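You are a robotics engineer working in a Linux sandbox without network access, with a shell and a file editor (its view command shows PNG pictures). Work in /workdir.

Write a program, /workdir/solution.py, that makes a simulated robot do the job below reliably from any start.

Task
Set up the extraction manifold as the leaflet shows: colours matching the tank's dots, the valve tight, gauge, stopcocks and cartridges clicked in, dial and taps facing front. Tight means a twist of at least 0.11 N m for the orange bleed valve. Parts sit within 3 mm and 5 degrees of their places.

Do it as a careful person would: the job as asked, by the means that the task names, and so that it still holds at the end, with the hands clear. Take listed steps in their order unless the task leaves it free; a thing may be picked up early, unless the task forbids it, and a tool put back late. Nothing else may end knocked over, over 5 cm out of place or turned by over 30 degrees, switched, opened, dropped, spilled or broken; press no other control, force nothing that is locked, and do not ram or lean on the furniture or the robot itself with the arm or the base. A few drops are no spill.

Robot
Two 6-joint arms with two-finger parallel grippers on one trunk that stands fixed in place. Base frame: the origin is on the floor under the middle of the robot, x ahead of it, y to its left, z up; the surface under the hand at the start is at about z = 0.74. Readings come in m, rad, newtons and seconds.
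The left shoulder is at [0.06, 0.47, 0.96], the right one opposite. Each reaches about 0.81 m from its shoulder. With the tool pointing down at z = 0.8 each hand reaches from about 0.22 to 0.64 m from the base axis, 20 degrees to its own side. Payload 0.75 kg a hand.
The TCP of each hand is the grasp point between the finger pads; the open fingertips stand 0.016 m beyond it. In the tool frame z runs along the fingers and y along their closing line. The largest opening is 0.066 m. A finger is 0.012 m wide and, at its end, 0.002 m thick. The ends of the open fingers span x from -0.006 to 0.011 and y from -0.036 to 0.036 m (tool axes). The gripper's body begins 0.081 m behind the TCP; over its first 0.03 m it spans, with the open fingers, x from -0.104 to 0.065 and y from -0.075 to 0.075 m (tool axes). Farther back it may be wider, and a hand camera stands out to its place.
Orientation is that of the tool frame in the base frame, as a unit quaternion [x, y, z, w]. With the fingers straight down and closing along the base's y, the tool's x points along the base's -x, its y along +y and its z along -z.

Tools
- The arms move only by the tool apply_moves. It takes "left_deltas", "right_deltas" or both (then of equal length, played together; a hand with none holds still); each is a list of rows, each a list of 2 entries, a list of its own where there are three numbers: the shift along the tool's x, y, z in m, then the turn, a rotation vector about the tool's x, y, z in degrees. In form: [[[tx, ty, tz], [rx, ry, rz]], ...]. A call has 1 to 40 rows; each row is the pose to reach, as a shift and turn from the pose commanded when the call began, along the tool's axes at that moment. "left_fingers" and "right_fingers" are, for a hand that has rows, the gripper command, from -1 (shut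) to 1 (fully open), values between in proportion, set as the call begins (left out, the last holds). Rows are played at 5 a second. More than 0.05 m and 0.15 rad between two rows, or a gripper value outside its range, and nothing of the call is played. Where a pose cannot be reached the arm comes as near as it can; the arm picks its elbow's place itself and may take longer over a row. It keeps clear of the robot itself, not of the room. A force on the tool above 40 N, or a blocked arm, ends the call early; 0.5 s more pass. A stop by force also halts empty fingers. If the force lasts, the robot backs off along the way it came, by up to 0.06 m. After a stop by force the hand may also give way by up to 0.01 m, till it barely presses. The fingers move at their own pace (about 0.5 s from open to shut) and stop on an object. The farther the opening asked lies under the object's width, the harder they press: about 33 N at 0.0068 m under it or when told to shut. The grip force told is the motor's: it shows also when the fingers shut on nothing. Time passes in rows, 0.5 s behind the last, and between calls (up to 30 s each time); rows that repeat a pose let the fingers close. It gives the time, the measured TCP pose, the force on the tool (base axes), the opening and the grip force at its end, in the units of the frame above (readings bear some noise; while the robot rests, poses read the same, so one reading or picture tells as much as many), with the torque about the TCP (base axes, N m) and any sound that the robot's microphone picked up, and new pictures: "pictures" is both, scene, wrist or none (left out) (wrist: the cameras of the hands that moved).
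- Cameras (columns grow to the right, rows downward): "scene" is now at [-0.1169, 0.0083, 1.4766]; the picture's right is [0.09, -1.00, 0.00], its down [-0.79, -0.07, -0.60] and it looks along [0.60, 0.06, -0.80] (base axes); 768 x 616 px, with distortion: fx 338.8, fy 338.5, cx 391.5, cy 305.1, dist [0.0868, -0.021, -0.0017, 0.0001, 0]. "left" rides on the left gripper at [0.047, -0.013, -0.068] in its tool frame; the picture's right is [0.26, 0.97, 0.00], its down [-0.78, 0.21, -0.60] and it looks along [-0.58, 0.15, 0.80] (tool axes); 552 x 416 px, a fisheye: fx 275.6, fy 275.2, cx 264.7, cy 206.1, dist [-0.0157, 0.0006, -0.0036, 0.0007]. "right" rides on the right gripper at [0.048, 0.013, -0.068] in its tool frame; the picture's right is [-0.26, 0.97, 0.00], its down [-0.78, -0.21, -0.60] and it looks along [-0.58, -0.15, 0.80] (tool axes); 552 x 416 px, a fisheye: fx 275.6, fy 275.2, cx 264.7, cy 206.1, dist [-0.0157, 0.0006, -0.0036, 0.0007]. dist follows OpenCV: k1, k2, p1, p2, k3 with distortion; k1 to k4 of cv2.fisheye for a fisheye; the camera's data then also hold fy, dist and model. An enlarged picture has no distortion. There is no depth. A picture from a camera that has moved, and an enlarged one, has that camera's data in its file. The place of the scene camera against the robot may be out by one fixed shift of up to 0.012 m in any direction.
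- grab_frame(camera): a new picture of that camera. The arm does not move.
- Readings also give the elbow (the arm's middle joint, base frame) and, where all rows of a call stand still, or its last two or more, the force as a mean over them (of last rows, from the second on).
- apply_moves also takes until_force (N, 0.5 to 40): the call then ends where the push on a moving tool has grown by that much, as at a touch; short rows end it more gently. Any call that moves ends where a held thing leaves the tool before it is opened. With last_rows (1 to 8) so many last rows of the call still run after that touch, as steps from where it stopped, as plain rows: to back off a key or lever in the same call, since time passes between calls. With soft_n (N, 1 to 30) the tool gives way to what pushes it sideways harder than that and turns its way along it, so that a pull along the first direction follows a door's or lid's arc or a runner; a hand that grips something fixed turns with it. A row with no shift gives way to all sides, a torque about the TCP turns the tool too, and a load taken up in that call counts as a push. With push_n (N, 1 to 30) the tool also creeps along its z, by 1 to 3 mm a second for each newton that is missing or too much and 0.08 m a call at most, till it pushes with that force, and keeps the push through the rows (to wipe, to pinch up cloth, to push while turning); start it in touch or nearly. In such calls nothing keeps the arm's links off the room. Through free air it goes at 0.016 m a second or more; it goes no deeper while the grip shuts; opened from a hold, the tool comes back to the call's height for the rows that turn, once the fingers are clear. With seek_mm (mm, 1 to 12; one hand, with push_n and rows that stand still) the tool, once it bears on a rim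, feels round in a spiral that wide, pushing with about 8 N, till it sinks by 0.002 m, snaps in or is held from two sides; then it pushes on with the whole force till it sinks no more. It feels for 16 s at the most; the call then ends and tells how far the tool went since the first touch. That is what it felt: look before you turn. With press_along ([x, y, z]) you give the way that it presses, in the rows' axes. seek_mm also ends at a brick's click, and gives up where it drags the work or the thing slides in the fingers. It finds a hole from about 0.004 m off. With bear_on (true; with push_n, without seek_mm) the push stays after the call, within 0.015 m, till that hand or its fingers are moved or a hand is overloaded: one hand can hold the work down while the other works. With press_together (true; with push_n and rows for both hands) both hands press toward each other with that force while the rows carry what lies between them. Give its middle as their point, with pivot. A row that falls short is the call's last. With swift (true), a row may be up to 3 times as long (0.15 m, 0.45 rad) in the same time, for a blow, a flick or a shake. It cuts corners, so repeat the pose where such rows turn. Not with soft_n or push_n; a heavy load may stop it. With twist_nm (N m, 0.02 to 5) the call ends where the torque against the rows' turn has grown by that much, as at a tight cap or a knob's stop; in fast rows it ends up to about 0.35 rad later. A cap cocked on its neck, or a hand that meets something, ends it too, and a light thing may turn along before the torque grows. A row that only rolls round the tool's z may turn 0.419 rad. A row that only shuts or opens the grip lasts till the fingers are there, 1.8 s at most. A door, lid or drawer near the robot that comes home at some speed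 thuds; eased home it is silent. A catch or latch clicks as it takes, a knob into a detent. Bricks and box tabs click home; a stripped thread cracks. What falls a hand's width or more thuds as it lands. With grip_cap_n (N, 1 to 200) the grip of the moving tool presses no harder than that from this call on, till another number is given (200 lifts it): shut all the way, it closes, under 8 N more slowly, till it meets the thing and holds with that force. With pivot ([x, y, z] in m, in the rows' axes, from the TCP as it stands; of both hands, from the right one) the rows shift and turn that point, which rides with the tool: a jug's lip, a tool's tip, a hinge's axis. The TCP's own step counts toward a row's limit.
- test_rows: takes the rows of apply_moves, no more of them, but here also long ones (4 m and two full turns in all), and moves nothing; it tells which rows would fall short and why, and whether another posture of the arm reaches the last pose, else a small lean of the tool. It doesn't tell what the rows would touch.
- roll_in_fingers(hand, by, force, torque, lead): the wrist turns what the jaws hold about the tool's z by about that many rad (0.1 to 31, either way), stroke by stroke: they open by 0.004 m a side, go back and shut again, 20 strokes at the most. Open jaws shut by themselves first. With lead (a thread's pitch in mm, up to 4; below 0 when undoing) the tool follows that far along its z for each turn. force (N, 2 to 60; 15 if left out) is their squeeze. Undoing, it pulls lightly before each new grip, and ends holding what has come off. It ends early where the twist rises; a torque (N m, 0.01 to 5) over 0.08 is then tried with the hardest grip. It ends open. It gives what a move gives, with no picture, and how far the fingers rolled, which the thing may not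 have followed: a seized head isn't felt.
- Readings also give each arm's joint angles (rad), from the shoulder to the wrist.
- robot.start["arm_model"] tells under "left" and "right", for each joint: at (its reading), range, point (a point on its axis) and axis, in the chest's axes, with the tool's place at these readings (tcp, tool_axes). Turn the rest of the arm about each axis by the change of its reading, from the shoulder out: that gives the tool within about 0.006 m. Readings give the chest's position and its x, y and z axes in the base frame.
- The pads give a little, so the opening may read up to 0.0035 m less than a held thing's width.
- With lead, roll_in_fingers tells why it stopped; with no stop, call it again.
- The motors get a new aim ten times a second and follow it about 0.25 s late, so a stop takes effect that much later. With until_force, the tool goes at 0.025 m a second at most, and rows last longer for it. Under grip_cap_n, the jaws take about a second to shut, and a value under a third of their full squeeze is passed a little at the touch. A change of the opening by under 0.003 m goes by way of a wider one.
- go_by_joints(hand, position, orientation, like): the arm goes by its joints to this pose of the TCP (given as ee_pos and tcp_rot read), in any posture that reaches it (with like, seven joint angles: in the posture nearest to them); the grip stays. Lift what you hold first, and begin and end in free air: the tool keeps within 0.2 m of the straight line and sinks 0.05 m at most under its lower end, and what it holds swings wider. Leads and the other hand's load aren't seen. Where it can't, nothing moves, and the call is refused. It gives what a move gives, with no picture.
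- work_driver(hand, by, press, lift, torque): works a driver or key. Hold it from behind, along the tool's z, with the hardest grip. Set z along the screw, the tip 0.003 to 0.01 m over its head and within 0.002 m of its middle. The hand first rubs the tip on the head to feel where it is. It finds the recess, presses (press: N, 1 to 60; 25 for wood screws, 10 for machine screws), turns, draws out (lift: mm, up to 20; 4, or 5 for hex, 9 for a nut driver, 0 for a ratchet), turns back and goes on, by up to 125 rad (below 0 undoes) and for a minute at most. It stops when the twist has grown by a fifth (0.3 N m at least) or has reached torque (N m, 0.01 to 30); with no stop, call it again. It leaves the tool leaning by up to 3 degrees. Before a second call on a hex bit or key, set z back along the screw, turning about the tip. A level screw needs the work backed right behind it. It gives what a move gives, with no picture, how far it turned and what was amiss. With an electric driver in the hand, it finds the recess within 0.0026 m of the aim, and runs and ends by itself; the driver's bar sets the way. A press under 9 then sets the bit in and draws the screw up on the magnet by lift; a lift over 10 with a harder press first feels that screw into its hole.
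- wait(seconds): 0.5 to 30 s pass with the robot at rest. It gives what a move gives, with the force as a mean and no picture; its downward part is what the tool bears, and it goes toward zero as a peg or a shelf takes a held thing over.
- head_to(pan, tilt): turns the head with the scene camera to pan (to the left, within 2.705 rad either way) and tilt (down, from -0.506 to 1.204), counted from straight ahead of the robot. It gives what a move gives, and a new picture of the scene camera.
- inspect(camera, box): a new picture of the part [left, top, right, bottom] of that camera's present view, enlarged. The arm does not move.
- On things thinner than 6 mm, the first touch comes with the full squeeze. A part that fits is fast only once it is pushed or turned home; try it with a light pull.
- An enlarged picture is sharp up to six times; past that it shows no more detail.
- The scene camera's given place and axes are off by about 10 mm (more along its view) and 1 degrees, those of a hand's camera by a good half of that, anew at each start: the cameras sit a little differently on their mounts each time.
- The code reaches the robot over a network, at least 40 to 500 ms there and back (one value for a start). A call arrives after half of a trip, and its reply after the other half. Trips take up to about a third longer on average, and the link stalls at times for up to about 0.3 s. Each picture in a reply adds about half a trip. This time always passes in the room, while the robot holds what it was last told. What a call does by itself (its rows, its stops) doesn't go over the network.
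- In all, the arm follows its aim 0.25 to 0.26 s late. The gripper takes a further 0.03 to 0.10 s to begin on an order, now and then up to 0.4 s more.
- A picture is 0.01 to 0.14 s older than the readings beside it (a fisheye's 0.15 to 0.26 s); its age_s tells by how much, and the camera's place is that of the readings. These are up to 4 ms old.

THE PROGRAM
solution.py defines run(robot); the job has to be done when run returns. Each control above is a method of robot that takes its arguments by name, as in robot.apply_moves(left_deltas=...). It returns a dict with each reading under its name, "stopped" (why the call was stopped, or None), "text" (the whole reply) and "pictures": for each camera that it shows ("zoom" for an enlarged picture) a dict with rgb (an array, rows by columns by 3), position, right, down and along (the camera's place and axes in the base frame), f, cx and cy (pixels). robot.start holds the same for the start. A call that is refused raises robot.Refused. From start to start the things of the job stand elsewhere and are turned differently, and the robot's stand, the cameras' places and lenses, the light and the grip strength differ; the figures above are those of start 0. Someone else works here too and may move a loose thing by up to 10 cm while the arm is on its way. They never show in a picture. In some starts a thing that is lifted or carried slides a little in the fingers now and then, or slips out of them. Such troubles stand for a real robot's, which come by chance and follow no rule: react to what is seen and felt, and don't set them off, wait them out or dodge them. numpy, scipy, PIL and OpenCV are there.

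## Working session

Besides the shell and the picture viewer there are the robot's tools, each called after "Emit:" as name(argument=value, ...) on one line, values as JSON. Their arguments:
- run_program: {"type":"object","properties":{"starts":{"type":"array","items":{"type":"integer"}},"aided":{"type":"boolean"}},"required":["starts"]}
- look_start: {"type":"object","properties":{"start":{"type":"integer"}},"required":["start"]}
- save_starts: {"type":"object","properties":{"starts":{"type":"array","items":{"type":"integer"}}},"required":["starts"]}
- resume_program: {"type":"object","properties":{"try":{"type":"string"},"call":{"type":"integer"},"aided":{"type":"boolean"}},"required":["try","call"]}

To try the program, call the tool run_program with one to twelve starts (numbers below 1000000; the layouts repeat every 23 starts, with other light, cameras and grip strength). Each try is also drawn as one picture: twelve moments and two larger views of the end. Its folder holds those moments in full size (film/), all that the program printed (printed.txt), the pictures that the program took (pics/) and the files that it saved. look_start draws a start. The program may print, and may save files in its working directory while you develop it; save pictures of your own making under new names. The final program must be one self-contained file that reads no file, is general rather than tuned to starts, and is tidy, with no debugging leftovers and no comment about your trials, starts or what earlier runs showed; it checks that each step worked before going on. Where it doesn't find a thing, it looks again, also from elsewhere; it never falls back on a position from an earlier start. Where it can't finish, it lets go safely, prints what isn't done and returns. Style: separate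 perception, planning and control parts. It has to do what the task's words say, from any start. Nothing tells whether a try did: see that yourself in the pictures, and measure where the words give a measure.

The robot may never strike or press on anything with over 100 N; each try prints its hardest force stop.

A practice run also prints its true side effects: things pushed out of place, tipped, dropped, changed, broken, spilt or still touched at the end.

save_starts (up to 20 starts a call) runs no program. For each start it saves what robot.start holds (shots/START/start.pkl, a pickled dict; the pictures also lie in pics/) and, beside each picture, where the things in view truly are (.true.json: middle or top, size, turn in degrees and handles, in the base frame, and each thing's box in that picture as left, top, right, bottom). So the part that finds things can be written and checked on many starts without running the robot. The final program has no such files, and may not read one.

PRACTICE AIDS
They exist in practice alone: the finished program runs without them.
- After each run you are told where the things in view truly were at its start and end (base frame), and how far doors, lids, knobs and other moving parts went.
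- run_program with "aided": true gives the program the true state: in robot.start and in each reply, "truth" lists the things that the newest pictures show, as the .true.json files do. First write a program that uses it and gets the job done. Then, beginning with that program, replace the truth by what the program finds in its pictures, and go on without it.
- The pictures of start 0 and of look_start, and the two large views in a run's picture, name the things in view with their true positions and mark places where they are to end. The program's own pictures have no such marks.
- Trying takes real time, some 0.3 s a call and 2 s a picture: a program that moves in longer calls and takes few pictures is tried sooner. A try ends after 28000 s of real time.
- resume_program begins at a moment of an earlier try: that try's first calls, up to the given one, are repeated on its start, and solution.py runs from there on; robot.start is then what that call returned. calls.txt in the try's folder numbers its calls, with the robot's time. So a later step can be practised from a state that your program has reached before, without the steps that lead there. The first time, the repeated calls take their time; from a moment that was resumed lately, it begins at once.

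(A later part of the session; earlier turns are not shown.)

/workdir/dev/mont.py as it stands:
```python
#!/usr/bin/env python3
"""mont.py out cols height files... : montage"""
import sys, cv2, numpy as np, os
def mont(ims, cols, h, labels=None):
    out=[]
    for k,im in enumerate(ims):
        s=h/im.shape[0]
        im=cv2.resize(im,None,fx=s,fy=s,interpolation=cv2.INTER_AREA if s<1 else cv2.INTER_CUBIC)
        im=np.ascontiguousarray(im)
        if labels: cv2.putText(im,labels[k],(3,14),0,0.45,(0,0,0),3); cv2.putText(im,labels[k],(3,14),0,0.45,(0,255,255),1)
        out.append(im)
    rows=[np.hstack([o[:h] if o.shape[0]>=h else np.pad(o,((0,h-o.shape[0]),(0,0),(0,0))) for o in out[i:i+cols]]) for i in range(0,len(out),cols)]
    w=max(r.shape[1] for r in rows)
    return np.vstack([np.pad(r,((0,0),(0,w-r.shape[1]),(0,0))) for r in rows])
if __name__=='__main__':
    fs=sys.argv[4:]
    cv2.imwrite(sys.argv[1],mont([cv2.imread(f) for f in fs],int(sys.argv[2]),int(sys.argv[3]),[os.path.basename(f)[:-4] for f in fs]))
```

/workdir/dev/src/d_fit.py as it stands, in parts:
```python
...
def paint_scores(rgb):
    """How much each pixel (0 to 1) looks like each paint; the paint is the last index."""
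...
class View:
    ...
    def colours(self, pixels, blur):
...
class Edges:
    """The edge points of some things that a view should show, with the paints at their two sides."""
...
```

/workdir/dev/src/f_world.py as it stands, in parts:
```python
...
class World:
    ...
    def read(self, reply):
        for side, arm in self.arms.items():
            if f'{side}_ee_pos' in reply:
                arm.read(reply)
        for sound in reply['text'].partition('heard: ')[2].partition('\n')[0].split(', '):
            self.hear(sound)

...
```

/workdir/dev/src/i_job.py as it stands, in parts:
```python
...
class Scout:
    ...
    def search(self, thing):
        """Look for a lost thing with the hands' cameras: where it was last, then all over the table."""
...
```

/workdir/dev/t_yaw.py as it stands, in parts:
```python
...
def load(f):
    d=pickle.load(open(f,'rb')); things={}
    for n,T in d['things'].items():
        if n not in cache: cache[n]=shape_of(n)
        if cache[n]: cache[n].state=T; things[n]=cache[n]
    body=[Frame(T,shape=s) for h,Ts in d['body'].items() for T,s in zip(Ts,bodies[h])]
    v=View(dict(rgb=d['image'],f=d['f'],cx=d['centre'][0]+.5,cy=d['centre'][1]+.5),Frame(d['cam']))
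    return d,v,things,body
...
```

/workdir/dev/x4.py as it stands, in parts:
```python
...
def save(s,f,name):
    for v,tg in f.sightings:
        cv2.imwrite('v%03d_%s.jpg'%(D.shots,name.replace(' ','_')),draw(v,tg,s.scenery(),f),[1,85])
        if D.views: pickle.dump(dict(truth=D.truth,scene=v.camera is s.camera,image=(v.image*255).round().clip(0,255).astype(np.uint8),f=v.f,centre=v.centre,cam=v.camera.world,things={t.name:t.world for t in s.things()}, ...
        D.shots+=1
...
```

```bash
cd /workdir; dev/lg 042_start8 | grep -A5 "PLAN call 180" | cut -c1-200; grep -n "^19[01] " runs/042_start8/calls.txt | cut -c1-200; cat > dev/t_paint.py <<'EOF'
import sys; sys.path.insert(0,'/workdir/dev')
from t_yaw import *
rows=[]
for k,f in enumerate(sorted(glob.glob('/workdir/runs/%s/view*.pkl'%sys.argv[1]))):
    d=pickle.load(open(f,'rb')); n=d['targets'][0]
    if not n or (d['scene'] and k%3): continue
    lg=open(os.path.dirname(f)+'/log.txt').read(); i=int(f[-7:-4])
    d,v,things,body=load(f); tg=[things[t] for t in d['targets'] if t in things]
    if not tg: continue
    e=Edges(v,tg,list(things.values())+body)
    if len(e)<30: continue
    e.search(4); ok=(e.worth*np.exp(-.5*(e.offsets/1.5)**2)).sum(1)>.12
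    if ok.mean()<.25: continue
    for s,p in zip((1,-1),e.paints):
        rgb=v.colours((e.pixels+s*2.5*e.normals)[:,None],0.6)[:,0]; hsv=cv2.cvtColor(rgb[None].astype(np.float32),cv2.COLOR_RGB2HSV)[0]
        rows.append(np.column_stack([np.full(len(p),d['scene']),p,hsv,paint_scores(rgb[None])[0][np.arange(len(p)),p],ok]))
np.save('/tmp/paint%s.npy'%sys.argv[2],np.vstack(rows))
EOF
export OPENBLAS_NUM_THREADS=1; (python dev/t_paint.py '033_start[025]' a; python dev/t_paint.py '042_start4' c) & python dev/t_paint.py '033_start[148]*' b; wait
python - <<'EOF'
exec(open('/workdir/dev/lib.py').read())
r=np.vstack([np.load('/tmp/paint%s.npy'%k) for k in 'abc'])
for name in 'RED YELLOW GREEN BLUE ORANGE LIT_ORANGE BRASS WHITE BLACK ROBOT GREY MINT TABLE'.split():
  for sc in (0,1):
    x=r[(r[:,0]==sc)&(r[:,1]==eval(name))]
    if len(x)<50: continue
    h=(x[:,2]+60)%360-60; P=[5,15,50,85,95]
    print('%-7s'%name[:7],'SH'[1-sc],'%6d'%len(x),'h',np.percentile(h,P).round(0),'s',np.percentile(x[:,3],P).round(2),'v',np.percentile(x[:,4],P).round(2),'score %.2f ok %.2f'%(x[:,5].mean(),x[:,6].mean()))
EOF
```

```text
PLAN call 180 yellow stopcock right final h 25 lean 40 pick 39@-249 put 40@45 gap 7.0 0.0s
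 v45 ok 1/1 r stopcock 70/125 tray 100/4 f0 s3.1 [-0.2 1.1 0.2 1.2 -0. 1.1] err [-7.5 -4.3 1. ] tilt 0/1 yaw 66/66.6
 v46 ok 3/3 r stopcock 59/103 f90 s1.5 [8.3 2.6 -0.8 9.5 -17.1 12.9] err [-8.6 -2.7 -1.2] tilt 16/19 yaw 83/78.9 alt 0.11 0.23 0.60
MISHAP call 191 yellow stopcock it is out of reach | angles_for < go < travel < bring < place < step
 v47 ok 1/1 s tank 96/134 lid 92/238 s0.5 [0.1 0. -0. 0. -0. 0. ] 
 v48 ok 1/1 s tray 91/220 s0.3 [-0. 0. 0. 0. -0. 0.] 
190:190 315.9 s wait
191:191 316.2 s inspect
RED     H  12163 h [-9. -3.  0.  3.  6.] s [0.3  0.43 0.61 0.73 0.81] v [0.11 0.25 0.44 0.6  0.71] score 0.81 ok 0.81
RED     S   2855 h [-4. -1.  0.  2.  6.] s [0.34 0.47 0.62 0.73 0.76] v [0.33 0.4  0.53 0.72 0.77] score 0.91 ok 0.93
YELLOW  H  13095 h [39. 41. 43. 46. 50.] s [0.34 0.47 0.66 0.8  0.87] v [0.15 0.31 0.51 0.69 0.77] score 0.86 ok 0.80
YELLOW  S   2673 h [41. 43. 46. 50. 54.] s [0.39 0.5  0.67 0.84 0.85] v [0.4  0.47 0.61 0.79 0.81] score 0.93 ok 0.93
GREEN   H  15104 h [114. 128. 135. 142. 152.] s [0.18 0.29 0.49 0.62 0.72] v [0.05 0.17 0.32 0.46 0.54] score 0.65 ok 0.72
GREEN   S   2711 h [123. 133. 139. 141. 145.] s [0.22 0.31 0.45 0.65 0.68] v [0.25 0.29 0.4  0.58 0.63] score 0.75 ok 0.85
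BLUE    H  12543 h [221. 222. 224. 226. 229.] s [0.27 0.43 0.63 0.73 0.8 ] v [0.1  0.24 0.43 0.58 0.66] score 0.80 ok 0.80
BLUE    S   3191 h [221. 221. 223. 225. 226.] s [0.3  0.43 0.57 0.76 0.78] v [0.28 0.39 0.52 0.69 0.75] score 0.83 ok 0.90
ORANGE  H   5712 h [ 8. 15. 20. 23. 25.] s [0.14 0.37 0.71 0.84 0.93] v [0.12 0.27 0.52 0.67 0.74] score 0.73 ok 0.79
ORANGE  S    568 h [19. 20. 22. 24. 24.] s [0.56 0.61 0.73 0.79 0.81] v [0.4  0.45 0.53 0.66 0.71] score 0.96 ok 0.97
LIT_ORA H   4235 h [14. 16. 19. 23. 24.] s [0.39 0.47 0.59 0.71 0.76] v [0.45 0.52 0.7  0.8  0.84] score 1.00 ok 0.95
LIT_ORA S    394 h [20. 21. 23. 24. 25.] s [0.45 0.53 0.6  0.73 0.76] v [0.66 0.72 0.78 0.81 0.88] score 0.99 ok 0.97
BRASS   H   3996 h [30. 37. 41. 45. 54.] s [0.16 0.32 0.53 0.68 0.76] v [0.24 0.31 0.45 0.61 0.72] score 0.70 ok 0.77
BRASS   S   1005 h [38. 39. 41. 44. 49.] s [0.18 0.49 0.6  0.67 0.71] v [0.13 0.25 0.34 0.55 0.71] score 0.88 ok 0.95
WHITE   H  53873 h [-10.  17.  42. 194. 228.] s [0.01 0.01 0.05 0.1  0.16] v [0.32 0.43 0.61 0.77 0.82] score 0.75 ok 0.83
WHITE   S  16147 h [  8.  33. 100. 213. 228.] s [0.01 0.02 0.05 0.09 0.14] v [0.33 0.41 0.67 0.8  0.84] score 0.74 ok 0.88
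BLACK   H   6978 h [ -1.  32. 203. 231. 257.] s [0.01 0.02 0.07 0.15 0.22] v [0.06 0.11 0.19 0.29 0.36] score 0.89 ok 0.83
BLACK   S   2437 h [ 38.  51. 210. 225. 236.] s [0.02 0.04 0.1  0.19 0.29] v [0.08 0.1  0.16 0.25 0.34] score 0.93 ok 0.89
ROBOT   H   5005 h [-12.   2.  44. 225. 236.] s [0.02 0.05 0.27 0.77 0.89] v [0.03 0.05 0.1  0.21 0.33] score 0.93 ok 0.63
ROBOT   S     51 h [-24.  -4. 197. 225. 232.] s [0.04 0.05 0.1  0.2  0.32] v [0.04 0.07 0.16 0.29 0.34] score 0.90 ok 0.71
GREY    H  12117 h [ -7. 179. 218. 229. 255.] s [0.03 0.05 0.09 0.13 0.21] v [0.18 0.25 0.35 0.43 0.49] score 0.95 ok 0.91
GREY    S   5678 h [206. 213. 217. 222. 229.] s [0.05 0.08 0.12 0.17 0.21] v [0.16 0.2  0.39 0.45 0.47] score 0.97 ok 0.97
MINT    H   4489 h [ 64. 142. 167. 191. 208.] s [0.03 0.04 0.08 0.12 0.14] v [0.48 0.58 0.74 0.81 0.84] score 0.95 ok 0.91
MINT    S   2718 h [114. 153. 169. 193. 201.] s [0.03 0.06 0.11 0.15 0.19] v [0.16 0.25 0.72 0.82 0.85] score 0.77 ok 0.77
TABLE   H  31021 h [ 43. 199. 209. 212. 217.] s [0.04 0.12 0.24 0.29 0.32] v [0.27 0.37 0.51 0.62 0.68] score 0.73 ok 0.86
TABLE   S  10762 h [153. 204. 210. 212. 215.] s [0.03 0.19 0.27 0.31 0.33] v [0.19 0.34 0.54 0.62 0.65] score 0.86 ok 0.95
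```

```bash
cd /workdir; ls dev dev/src; wc -l dev/src/*.py; cat solution.py
```

```text
dev:
__pycache__
e5.py
ed.py
fake.py
lg
lib.py
mont.py
old
ortho.py
shapecal.py
showlog.py
src
src_before_batch
t_find.py
t_paint.py
t_plan.py
t_yaw.py
tp
truth.py
x3.py
x4.py

dev/src:
__pycache__
a_geom.py
b_solid.py
c_things.py
d_fit.py
d_search.py
e1_arm.py
e2_eyes.py
f_world.py
f_zfind.py
g_plan.py
h_hand.py
i_job.py
   181 dev/src/a_geom.py
   148 dev/src/b_solid.py
   227 dev/src/c_things.py
   419 dev/src/d_fit.py
    98 dev/src/d_search.py
    72 dev/src/e1_arm.py
    35 dev/src/e2_eyes.py
   213 dev/src/f_world.py
   165 dev/src/f_zfind.py
   317 dev/src/g_plan.py
   183 dev/src/h_hand.py
   450 dev/src/i_job.py
  2508 total
import sys; sys.path.insert(0,'/workdir/dev')
from x4 import *
def run(robot):
    Job.ORDER=('lid','stopcock','cartridge')
    D.views=True; go(robot)
```

```bash
cd /workdir; cat dev/src/i_job.py
```

```text
class Mover:
    """Takes the hands from place to place. While one works, the other waits at its side."""

    def __init__(self, link, planner):
        self.planner, self.world, self.parked = planner, planner.world, set()
        self.hands = {side: Hand(link, arm) for side, arm in self.world.arms.items()}

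    def go(self, side, T, **options):
        hand = self.hands[side]
        path = self.planner.way(side, hand.angles_for(T))
        if path is None:
            raise Mishap('no free way was found')
        self.parked.discard(side)
        hand.follow(path, **options)

    def park(self, *sides):
        for side in sides:
            if side not in self.parked:
                self.go(side, pose([0.27, 0.42 * SIDES[side], 1.03], leaning(0, 0.15)))
                self.parked.add(side)

    def travel(self, side, T, **options):
        self.park(*(other for other in SIDES if other != side))
        self.go(side, T, **options)

    def peer(self, side, point, distance, heading, lean):
        """Bring a hand's camera to look at a point, leaning more if need be. False where it cannot."""
        arm = self.world.arms[side]
        for more in (0, 0.15, 0.3, 0.45):
            R = leaning(heading, lean + more)
            T = pose(point - R @ (arm.camera.local[:3, 3] + unit([-0.12, 0, 1]) * distance), R)
            goal = arm.angles_for(T)
            if arm.chain.room(goal) > 0.08 and self.planner.gap(side, T) > 15 * MM and self.planner.way(side, goal):
                self.travel(side, T)
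                return True
        return False

    def get_clear(self, side):
        """From wherever a mishap left it, take a hand up and to its side."""
        hand, load = self.hands[side], self.world.load(side)
        if load and hand.arm.width < 1.5 * MM:
            self.world.lose(load)
        if self.world.load(side):
            hand.shift(EZ * float(np.clip(self.world.tank.world[2, 3] + 0.15 - load.points()[:, 2].min(), 0, load.kind.rise)))
        else:
            hand.grip(min(hand.arm.width + 8 * MM, WIDEST), grip_cap_n=200)
            hand.shift(-hand.arm.tool.world[:3, 2] * 35 * MM)
        hand.shift(EZ * 40 * MM)
        self.park(side)


class Scout:
    """Gets to know the room and the robot's own errors, and seeks what is lost."""

    def __init__(self, link, mover):
        self.link, self.mover, self.world, self.finder = link, mover, mover.world, Finder(mover.world)

    def prepare(self):
        world, eyes = self.world, self.world.eyes
        self.mover.park(*SIDES)
        picture = self.link.call('head_to', pan=0.0, tilt=0.88)['pictures']['scene']
        world.put(world.camera, camera_pose(picture), spread((9, 9, 18), 0.7))
        eyes.balances['scene'] = eyes.zoom('scene', Finder.FIELD).balance([world.table])
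        self.finder.chart_table()
        self.finder.survey()
        for side, hand in self.mover.hands.items():
            eyes.balances[side] = eyes.zoom(side, Finder.FIELD * [1, 0.25, 1] + EY * 0.3 * SIDES[side]).balance(world.scenery())
            for opening in (16 * MM, WIDEST):
                hand.grip(opening)
                world.study_fingers(side)
        if not world.tank.found:
            self.search(world.tank)
        for side in SIDES:
            self.calibrate(side)
        self.mover.park(*SIDES)
        self.finder.chart_table()
        world.back.state, world.back.parent = world.back.world, None

    def calibrate(self, side):
        """Look at known things from several postures, so that the arm's offsets come out."""
        world, s = self.world, SIDES[side]
        near = [thing for thing in ([world.mat, *world.of_kind('rack'), *world.of_kind('lid')] if s > 0 else [world.tray]) if thing.found]
        near = min(near, key=lambda thing: norm(thing.middle() - world.arms[side].chain.shoulder), default=world.tank)
        for target, offset, distance, heading, lean in ((world.tank, (0, s * 0.05, 0.09), 0.25, -0.6, 0.6),
                                                        (world.tank, (0, s * 0.1, 0.09), 0.22, -1.3, 0.5),
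                                                        (near, (0, 0, 0.06), 0.25, 0.2, 0.3)):
            if self.mover.peer(side, target.world[:3, 3] + offset, distance, s * heading, lean):
                upright = [part for part in world.parts.values() if part.found and part is not target and part.world[2, 2] > 0.9]
                world.study([target], [side], besides=upright * (target is near), least=0.45)

    def search(self, thing):
        """Look for a lost thing with the hands' cameras: where it was last, then all over the table."""
        world = self.world
        spots = [np.array([x, y, TABLE_TOP + 0.03]) for x in (0.36, 0.5, 0.64) for y in (-0.42, -0.21, 0, 0.21, 0.42)]
        for spot in sorted(spots, key=lambda spot: norm(spot - thing.world[:3, 3])):
            side = 'left' if spot[1] > 0 else 'right'
            outward = spot - world.arms[side].chain.shoulder
            if self.mover.peer(side, spot, 0.32, math.atan2(outward[1], outward[0]), 0.1):
                self.finder.find_lost(side, spot + 0.13 * np.array([[-1, -1, 0], [-1, 1, 0], [1, -1, 0], [1, 1, 0]]))
            if thing.found:
                return
        raise Mishap('it is not found')


class Fitter:
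    """What the hands do with a part. Each step raises a Mishap where it does not work."""

    HOVER, WATCH = 3.5 * MM, 14 * MM
    KNOB_OPENING, KNOB_GRIP, PITCH, TIGHT = 34 * MM, 18, 1 * MM, 0.11

    def __init__(self, mover, finder):
        self.mover, self.world, self.planner, self.hands, self.finder = mover, mover.world, mover.planner, mover.hands, finder
        self.attempt = None

    def approach(self, part, leg):
        """Bring the hand over a part and look at it. False where it lies otherwise than was planned for."""
        world, hand, planned = self.world, self.hands[leg.side], part.world @ leg.grasp
        self.attempt = leg.side, planned
        watch = shifted(planned, leg.taking.back + EZ * 20 * MM)
        if hand.chain.room(hand.arm.angles_for(watch)) < 0.02:
            watch = shifted(planned, leg.taking.back)
        self.mover.travel(leg.side, watch, **hand.fingers(leg.taking.opening))
        near = [thing for thing in (world.tank, world.tray) if thing.found and Obstacles([thing]).gaps(part.points()).min() < 15 * MM]
        cases = [{part: part.slid(0.3, 1)}, {part: part.slid(0.3 if part.parent else 5, 10)}]
        trusted, least = part.sure or part.world[2, 2] > 0.9, 0.45 if part.sure or part.bulky else 0.55
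        seen = trusted and world.study([part], [leg.side], cases=cases, besides=near + world.riders(part), least=least)
        if not (seen or part.fast or world.riders(part)):
            view = not part.bulky and world.eyes.zoom(leg.side, part.points(), 30 * MM)
            if not (view and self.finder.pin(part, view, view.project(apply(part.world, part.shape.heart(part.paint))))):
                world.lose(part)
                raise Mishap('it is not seen where it was')
        first, part.sure = not part.sure, True
        step, cost = step_between(planned, part.world @ leg.grasp), leg.taking.cost
        leg.taking = self.planner.leaving(leg.side, part, part.world @ leg.grasp, part.world, leg.width)
        as_planned = norm(step[:3]) < 6 * MM and norm(step[3:]) < 0.12 and leg.taking and leg.taking.cost < cost + 1
        return as_planned and not (first and self.in_seat(part))

    def grasp(self, part, leg):
        hand = self.hands[leg.side]
        if abs(hand.arm.width - leg.taking.opening) > 2 * MM:
            hand.grip(leg.taking.opening)
        hand.arrive(part.world @ leg.grasp, leg.taking.back)
        hand.grip(0, grip_cap_n=200)
        if abs(hand.arm.width + PAD_GIVE - leg.width) > 2.5 * MM:
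            part.sure = False
            raise Mishap('the fingers did not shut on it')
        self.world.belief.attach(part, hand.arm.tool)

    def take(self, part, leg):
        self.grasp(part, leg)
        part.fast = False
        lift = part.kind.rise if self.world.misfit(part)[0] < 20 * MM else 0
        self.hands[leg.side].shift(EZ * max(lift, Planner.LIFT))
        self.look_in_hand(part, [leg.side], (1, 4, 9))

    def look_in_hand(self, part, cameras, slips, carrier=None, mouth=None):
        """See how the part sits in the fingers, after one of these slips, and where its carrier is if one is given."""
        targets = [part, carrier] if carrier else [part]
        cases = [{part: part.slipped(slip)} for slip in slips]
        if carrier:
            cases = [{**case, carrier: carrier.slid(0.3, 0.1)} for case in cases]
            cases.append({part: part.slipped(1), carrier: carrier.slid(6, 2)})
        aim = part.points() if mouth is None else np.vstack([part.points(), mouth])
        part.sure = self.world.study(targets, cameras, aim, cases)
        if not part.sure:
            raise Mishap('it is not seen in the fingers, or its seat is not')

    def bring(self, part, leg):
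        """Carry the part until it hovers exactly over its spot. Gives the tool's pose for each height over that."""
        hand, carrier, drop = self.hands[leg.side], leg.spot.carrier, leg.spot.drop
        spot = Frame(inv(carrier.world) @ leg.spot.place, carrier) if carrier else Frame(leg.spot.place)
        depth, rise = (part.kind.depth, part.kind.rise) if carrier else (0, 30 * MM)

        def tool_at(height):
            return shifted(spot.world, EZ * height) @ inv(part.local)

        def look():
            mouth = apply(spot.world, [[0, 0, depth], [0, 0, depth - 8 * MM]])
            self.look_in_hand(part, [leg.side, 'scene'] if carrier else [leg.side], (0.2, 1.5, 4, 9), carrier, mouth)
            if norm(step_between(hand.arm.tool.world, tool_at(0))[3:]) > 20 * DEG:
                raise Mishap('it has turned in the fingers')

        self.attempt = leg.side, tool_at(0)
        self.mover.travel(leg.side, tool_at(rise))
        if rise > depth + self.WATCH + 20 * MM:
            hand.follow(hand.line(tool_at(depth + self.WATCH + 10 * MM)))
        hand.arrive(tool_at(depth + self.WATCH), EZ * 10 * MM)
        look()
        leaving = self.planner.leaving(leg.side, part, tool_at(drop), shifted(spot.world, EZ * drop), leg.width)
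        if not leaving or leaving.cost > 6:
            raise Mishap('there is no room for the hand as it holds the part')
        for attempt in range(5):
            hand.arrive(tool_at(depth + self.HOVER), EZ * 10 * MM)
            if attempt == 0 and carrier:
                look()
            if not carrier or norm((inv(spot.world) @ part.world)[:2, 3]) < 0.5 * MM:
                break
        return tool_at

    @staticmethod
    def lower(hand, tool_at, drop=0.0):
        """Let the part down until it bears lightly, or has only its drop to go. Gives how far short of that it stays."""
        def height():
            return hand.arm.tool.world[2, 3] - tool_at(drop)[2, 3]

        aim, step = height(), 8 * MM
        while aim > (0 if drop else -5 * MM) and height() - aim < (3.5 if aim >= 0 else 1.5) * MM:
            aim, step = max(aim - step, 0) if aim > 0 else aim - 1.7 * MM, 14 * MM
            hand.stroke(hand.angles_for(tool_at(drop + aim)), free=False)
        return height()

    @staticmethod
    def click(hand, part, tool_at):
        """Push a part until it snaps in. A cartridge gets small strokes first, which are gentlest on its stopcock."""
        for aim in np.array([2.5, 0, -1.5, -3, -5] if part.kind.name == 'cartridge' else []) * MM:
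            hand.stroke(hand.angles_for(tool_at(aim)), free=False)
            if part.fast or hand.arm.tool.world[2, 3] - tool_at(0)[2, 3] > 5.5 * MM:
                break
        for force in (9, 14):
            if not part.fast:
                hand.press(force, seek_mm=2.5)
        if not part.fast:
            raise Mishap('it did not click')

    def place(self, part, leg):
        hand, spot = self.hands[leg.side], leg.spot
        tool_at = self.bring(part, leg)
        if spot.final and part.kind.clicks:
            self.click(hand, part, tool_at)
        elif spot.final and part.name == 'valve':
            if self.lower(hand, tool_at) > 7.5 * MM:
                hand.arrive(tool_at(part.kind.depth + self.HOVER), EZ * 10 * MM)
                hand.press(8, seek_mm=2.5)
            if hand.arm.tool.world[2, 3] - tool_at(0)[2, 3] > 7.5 * MM:
                raise Mishap('it did not go down')
        elif self.lower(hand, tool_at, spot.drop) > min(4 * MM, 0.6 * (part.kind.depth - spot.drop) if spot.carrier else 1):
            raise Mishap('it did not go down')
        self.let_go(part, spot.carrier, max(hand.arm.tool.world[2, 3] - tool_at(0)[2, 3], 0) if spot.drop else 0)

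    def let_go(self, part, carrier, fall=0.0):
        """Open the fingers, draw back, and see how the part stands after it has slid down so far."""
        world, side = self.world, self.world.holder(part)
        hand, width = self.hands[side], world.arms[side].width + PAD_GIVE
        world.belief.attach(part, None)
        access = self.planner.leaving(side, part, hand.arm.tool.world, part.world, width)
        access = access or Access(width + 6 * MM, -hand.arm.tool.world[:3, 2] * Planner.BACK, 0)
        hand.grip(access.opening)
        part.state = shifted(part.state, -EZ * fall)
        hand.shift(access.back)
        cases = [{part: part.moved(part.world, shift, turn)} for shift, turn in ((1, (2, 2, 5)), (4, (8, 8, 15)))]
        if carrier:
            cases = [{**case, carrier: carrier.slid(0.7, 0.3)} for case in cases]
        besides = world.riders(part) + ([carrier] if carrier else [])
        if not (world.study([part], [side, 'scene'], cases=cases, besides=besides) or part.fast or world.riders(part)):
            world.lose(part)
            raise Mishap('it did not stay where it was put')

    def in_seat(self, part):
        """Whether the part is in its seat, though it may be turned there, or not be home."""
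        aside, above, tilt, _ = self.world.misfit(part)
        if part.fast or self.world.riders(part):
            return aside < 10 * MM
        return aside < 2.2 * MM and abs(above) < (7 if part.name == 'valve' else 3) * MM and tilt < 4.5 * DEG

    def press_home(self, part, leg):
        """Click in a part that stands in its seat: ease it up, turn it to the front, and press it down."""
        world, hand = self.world, self.hands[leg.side]
        self.grasp(part, leg)
        raised = shifted(world.as_seated(part, -world.misfit(part)[3]), EZ * 3.5 * MM) @ inv(part.local)
        for force in (5, 8, 12):
            for _ in range(2):
                hand.stroke(hand.angles_for(raised), free=False)
            hand.press(force)
            if part.fast:
                break
        self.let_go(part, world.carrier(part)[0])
        if not part.fast:
            raise Mishap('it did not click')

    def tighten(self, valve):
        """Turn the valve down stroke by stroke. The grip is light, so that it slips soon after the valve is tight."""
        world = self.world
        side, arc = self.planner.swing(valve, self.KNOB_OPENING)
        if side is None or len(arc) < 6:
            raise Mishap('there is no room to turn it')
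        hand, stroke = self.hands[side], (len(arc) - 2) * 5 / 360
        self.attempt = None

        def look():
            sunk = valve.moved(valve.world, (0.3, 0.3, 2), 1)
            cases = [{world.tank: world.tank.slid(shift, shift / 3), valve: sunk} for shift in (1, 6)]
            if not world.study([valve, world.tank], [side, 'scene'], valve.points(), cases):
                world.lose(valve)
                raise Mishap('it is not seen in its port')
            return world.misfit(valve)[1]

        def sweep():
            reply = hand.follow(hand.angles_for(origin @ arc[1::2]), rest=3)
            along = hand.arm.tool.world[:3, 2]
            return reply[f'{side}_wrist_torque'] @ along / along[2]

        world.belief.attach(valve, world.tank)
        self.mover.travel(side, shifted(pose(valve.world[:3, 3]) @ arc[0], EZ * 30 * MM), **hand.fingers(self.KNOB_OPENING))
        left = float(np.clip(look(), 0, 4.5 * MM))
        origin = pose(world.seat(valve)[:3, 3] + EZ * (left - MM))
        hand.arrive(origin @ arc[0], EZ * 30 * MM)
        twists, needed = [], left / self.PITCH / stroke
        while len(twists) < needed + 2.5 / stroke + 3:
            hand.grip(0, grip_cap_n=self.KNOB_GRIP)
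            if abs(hand.arm.width + PAD_GIVE - valve.kind.widths[0]) > 3 * MM:
                raise Mishap('the fingers did not shut on it')
            twists.append(sweep())
            hand.grip(self.KNOB_OPENING, grip_cap_n=200)
            last = np.array(twists[-3:]) - self.TIGHT
            if len(twists) > max(needed - 1, 2) and last.min() > 0.03 and last.mean() > 0.08:
                break
            origin[2, 3] = max(origin[2, 3] - stroke * self.PITCH, world.seat(valve)[2, 3] - MM)
            hand.follow(hand.angles_for(origin @ arc[-3:1:-2]))
            hand.stroke(hand.angles_for(origin @ arc[0]))
        hand.shift(EZ * 30 * MM)
        valve.fast = look() < 1.5 * MM and np.median(twists[-3:]) > self.TIGHT
        if not valve.fast:
            raise Mishap('it did not get tight')

    def put_away(self, part):
        """Set a held part down gently on the free table, and leave it there."""
        side, T = self.world.holder(part), self.planner.aside(part)
        hand = self.hands[side]
        if T is not None:
            self.mover.travel(side, T)
        hand.press(2)
        self.world.lose(part)
        self.mover.get_clear(side)


# ======================================================================================
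# The job
# ======================================================================================


class Job:
    """Fits the parts in the leaflet's order. Each step is chosen by the part's state, so that a mishap is made good."""

    ORDER = ('valve', 'gauge', 'rack', 'tube', 'lid', 'stopcock', 'cartridge')
    MISHAPS, STEPS = 5, 30

    def __init__(self, robot):
        link = Link(robot)
        self.world = World(link)
        self.planner = Planner(self.world)
        self.mover = Mover(link, self.planner)
        self.scout = Scout(link, self.mover)
        self.fitter = Fitter(self.mover, self.scout.finder)

    def step(self, part):
        world, fitter = self.world, self.fitter
        if not part.found:
            return self.scout.search(part)
        held = world.holder(part)
        there = not held and part.sure and fitter.in_seat(part)
        if there and part.name == 'valve' and not part.fast:
            return fitter.tighten(part)
        home = there and (part.fast or not part.kind.clicks)
        if home and abs(world.misfit(part)[3]) < 3 * DEG:
            return world.accept(part)
        leg = self.planner.leg(part)
        if leg is None:
            raise Mishap('no way to grasp and place it was found')
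        if held:
            fitter.place(part, leg)
        elif fitter.approach(part, leg):
            if world.riders(part) or (part.kind.clicks and fitter.in_seat(part) and abs(world.misfit(part)[3]) < 15 * DEG):
                fitter.press_home(part, leg)
            else:
                fitter.take(part, leg)
                fitter.place(part, leg)
        return None

    def recover(self, part, again):
        """After a mishap: clear the view, and find out where everything is. Again tells that it was not the first."""
        world = self.world
        if self.fitter.attempt:
            part.shunned.append(self.fitter.attempt)
        self.fitter.attempt = None
        was_near = world.misfit(part)[0] < 20 * MM
        if world.holder(part) and (part.fast or world.riders(part)):
            self.fitter.let_go(part, world.carrier(part)[0])
        for side in SIDES:
            if side not in self.mover.parked:
                self.mover.get_clear(side)
        if world.holder(part) and again and not part.sure:
            self.fitter.put_away(part)
        if was_near and not part.found:
            self.scout.finder.try_seat(part)
        self.scout.finder.review()

    def install(self, part):
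        self.world.in_work, mishaps, upset = part, 0, False
        for _ in range(self.STEPS):
            try:
                if upset:
                    self.recover(part, mishaps > 1)
                    upset = False
                if mishaps < self.MISHAPS:
                    self.step(part)
            except Mishap as mishap:
                print(f'{part.name}: {mishap}')
                mishaps, upset = mishaps + 1, True
            if part.seated or mishaps >= self.MISHAPS + 3 * upset:
                break
        if not part.seated:
            self.withdraw()

    def withdraw(self):
        """Put down what is held, and take the hands to their sides."""
        for side, _ in itertools.product(SIDES, range(5)):
            try:
                if self.world.load(side):
                    self.fitter.put_away(self.world.load(side))
                self.mover.park(side)
            except Mishap as mishap:
                print(f'{side} hand: {mishap}')

    def work(self):
        self.scout.prepare()
        earlier = []
        for name in self.ORDER:
            parts = self.planner.order(self.world.of_kind(name))
            for part in parts + parts:
                for each in [part, *earlier]:
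                    if not each.seated:
                        self.install(each)
            earlier += parts
            if not all(part.seated for part in earlier):
                return

    def run(self):
        try:
            self.work()
        except (Mishap, np.linalg.LinAlgError) as mishap:
            print(f'Stopped: {mishap}')
        self.withdraw()
        undone = [part.name for part in self.world.parts.values() if not part.seated]
        print('Not done: ' + ', '.join(undone) if undone else 'The manifold is set up.')


def run(robot):
    Job(robot).run()
```

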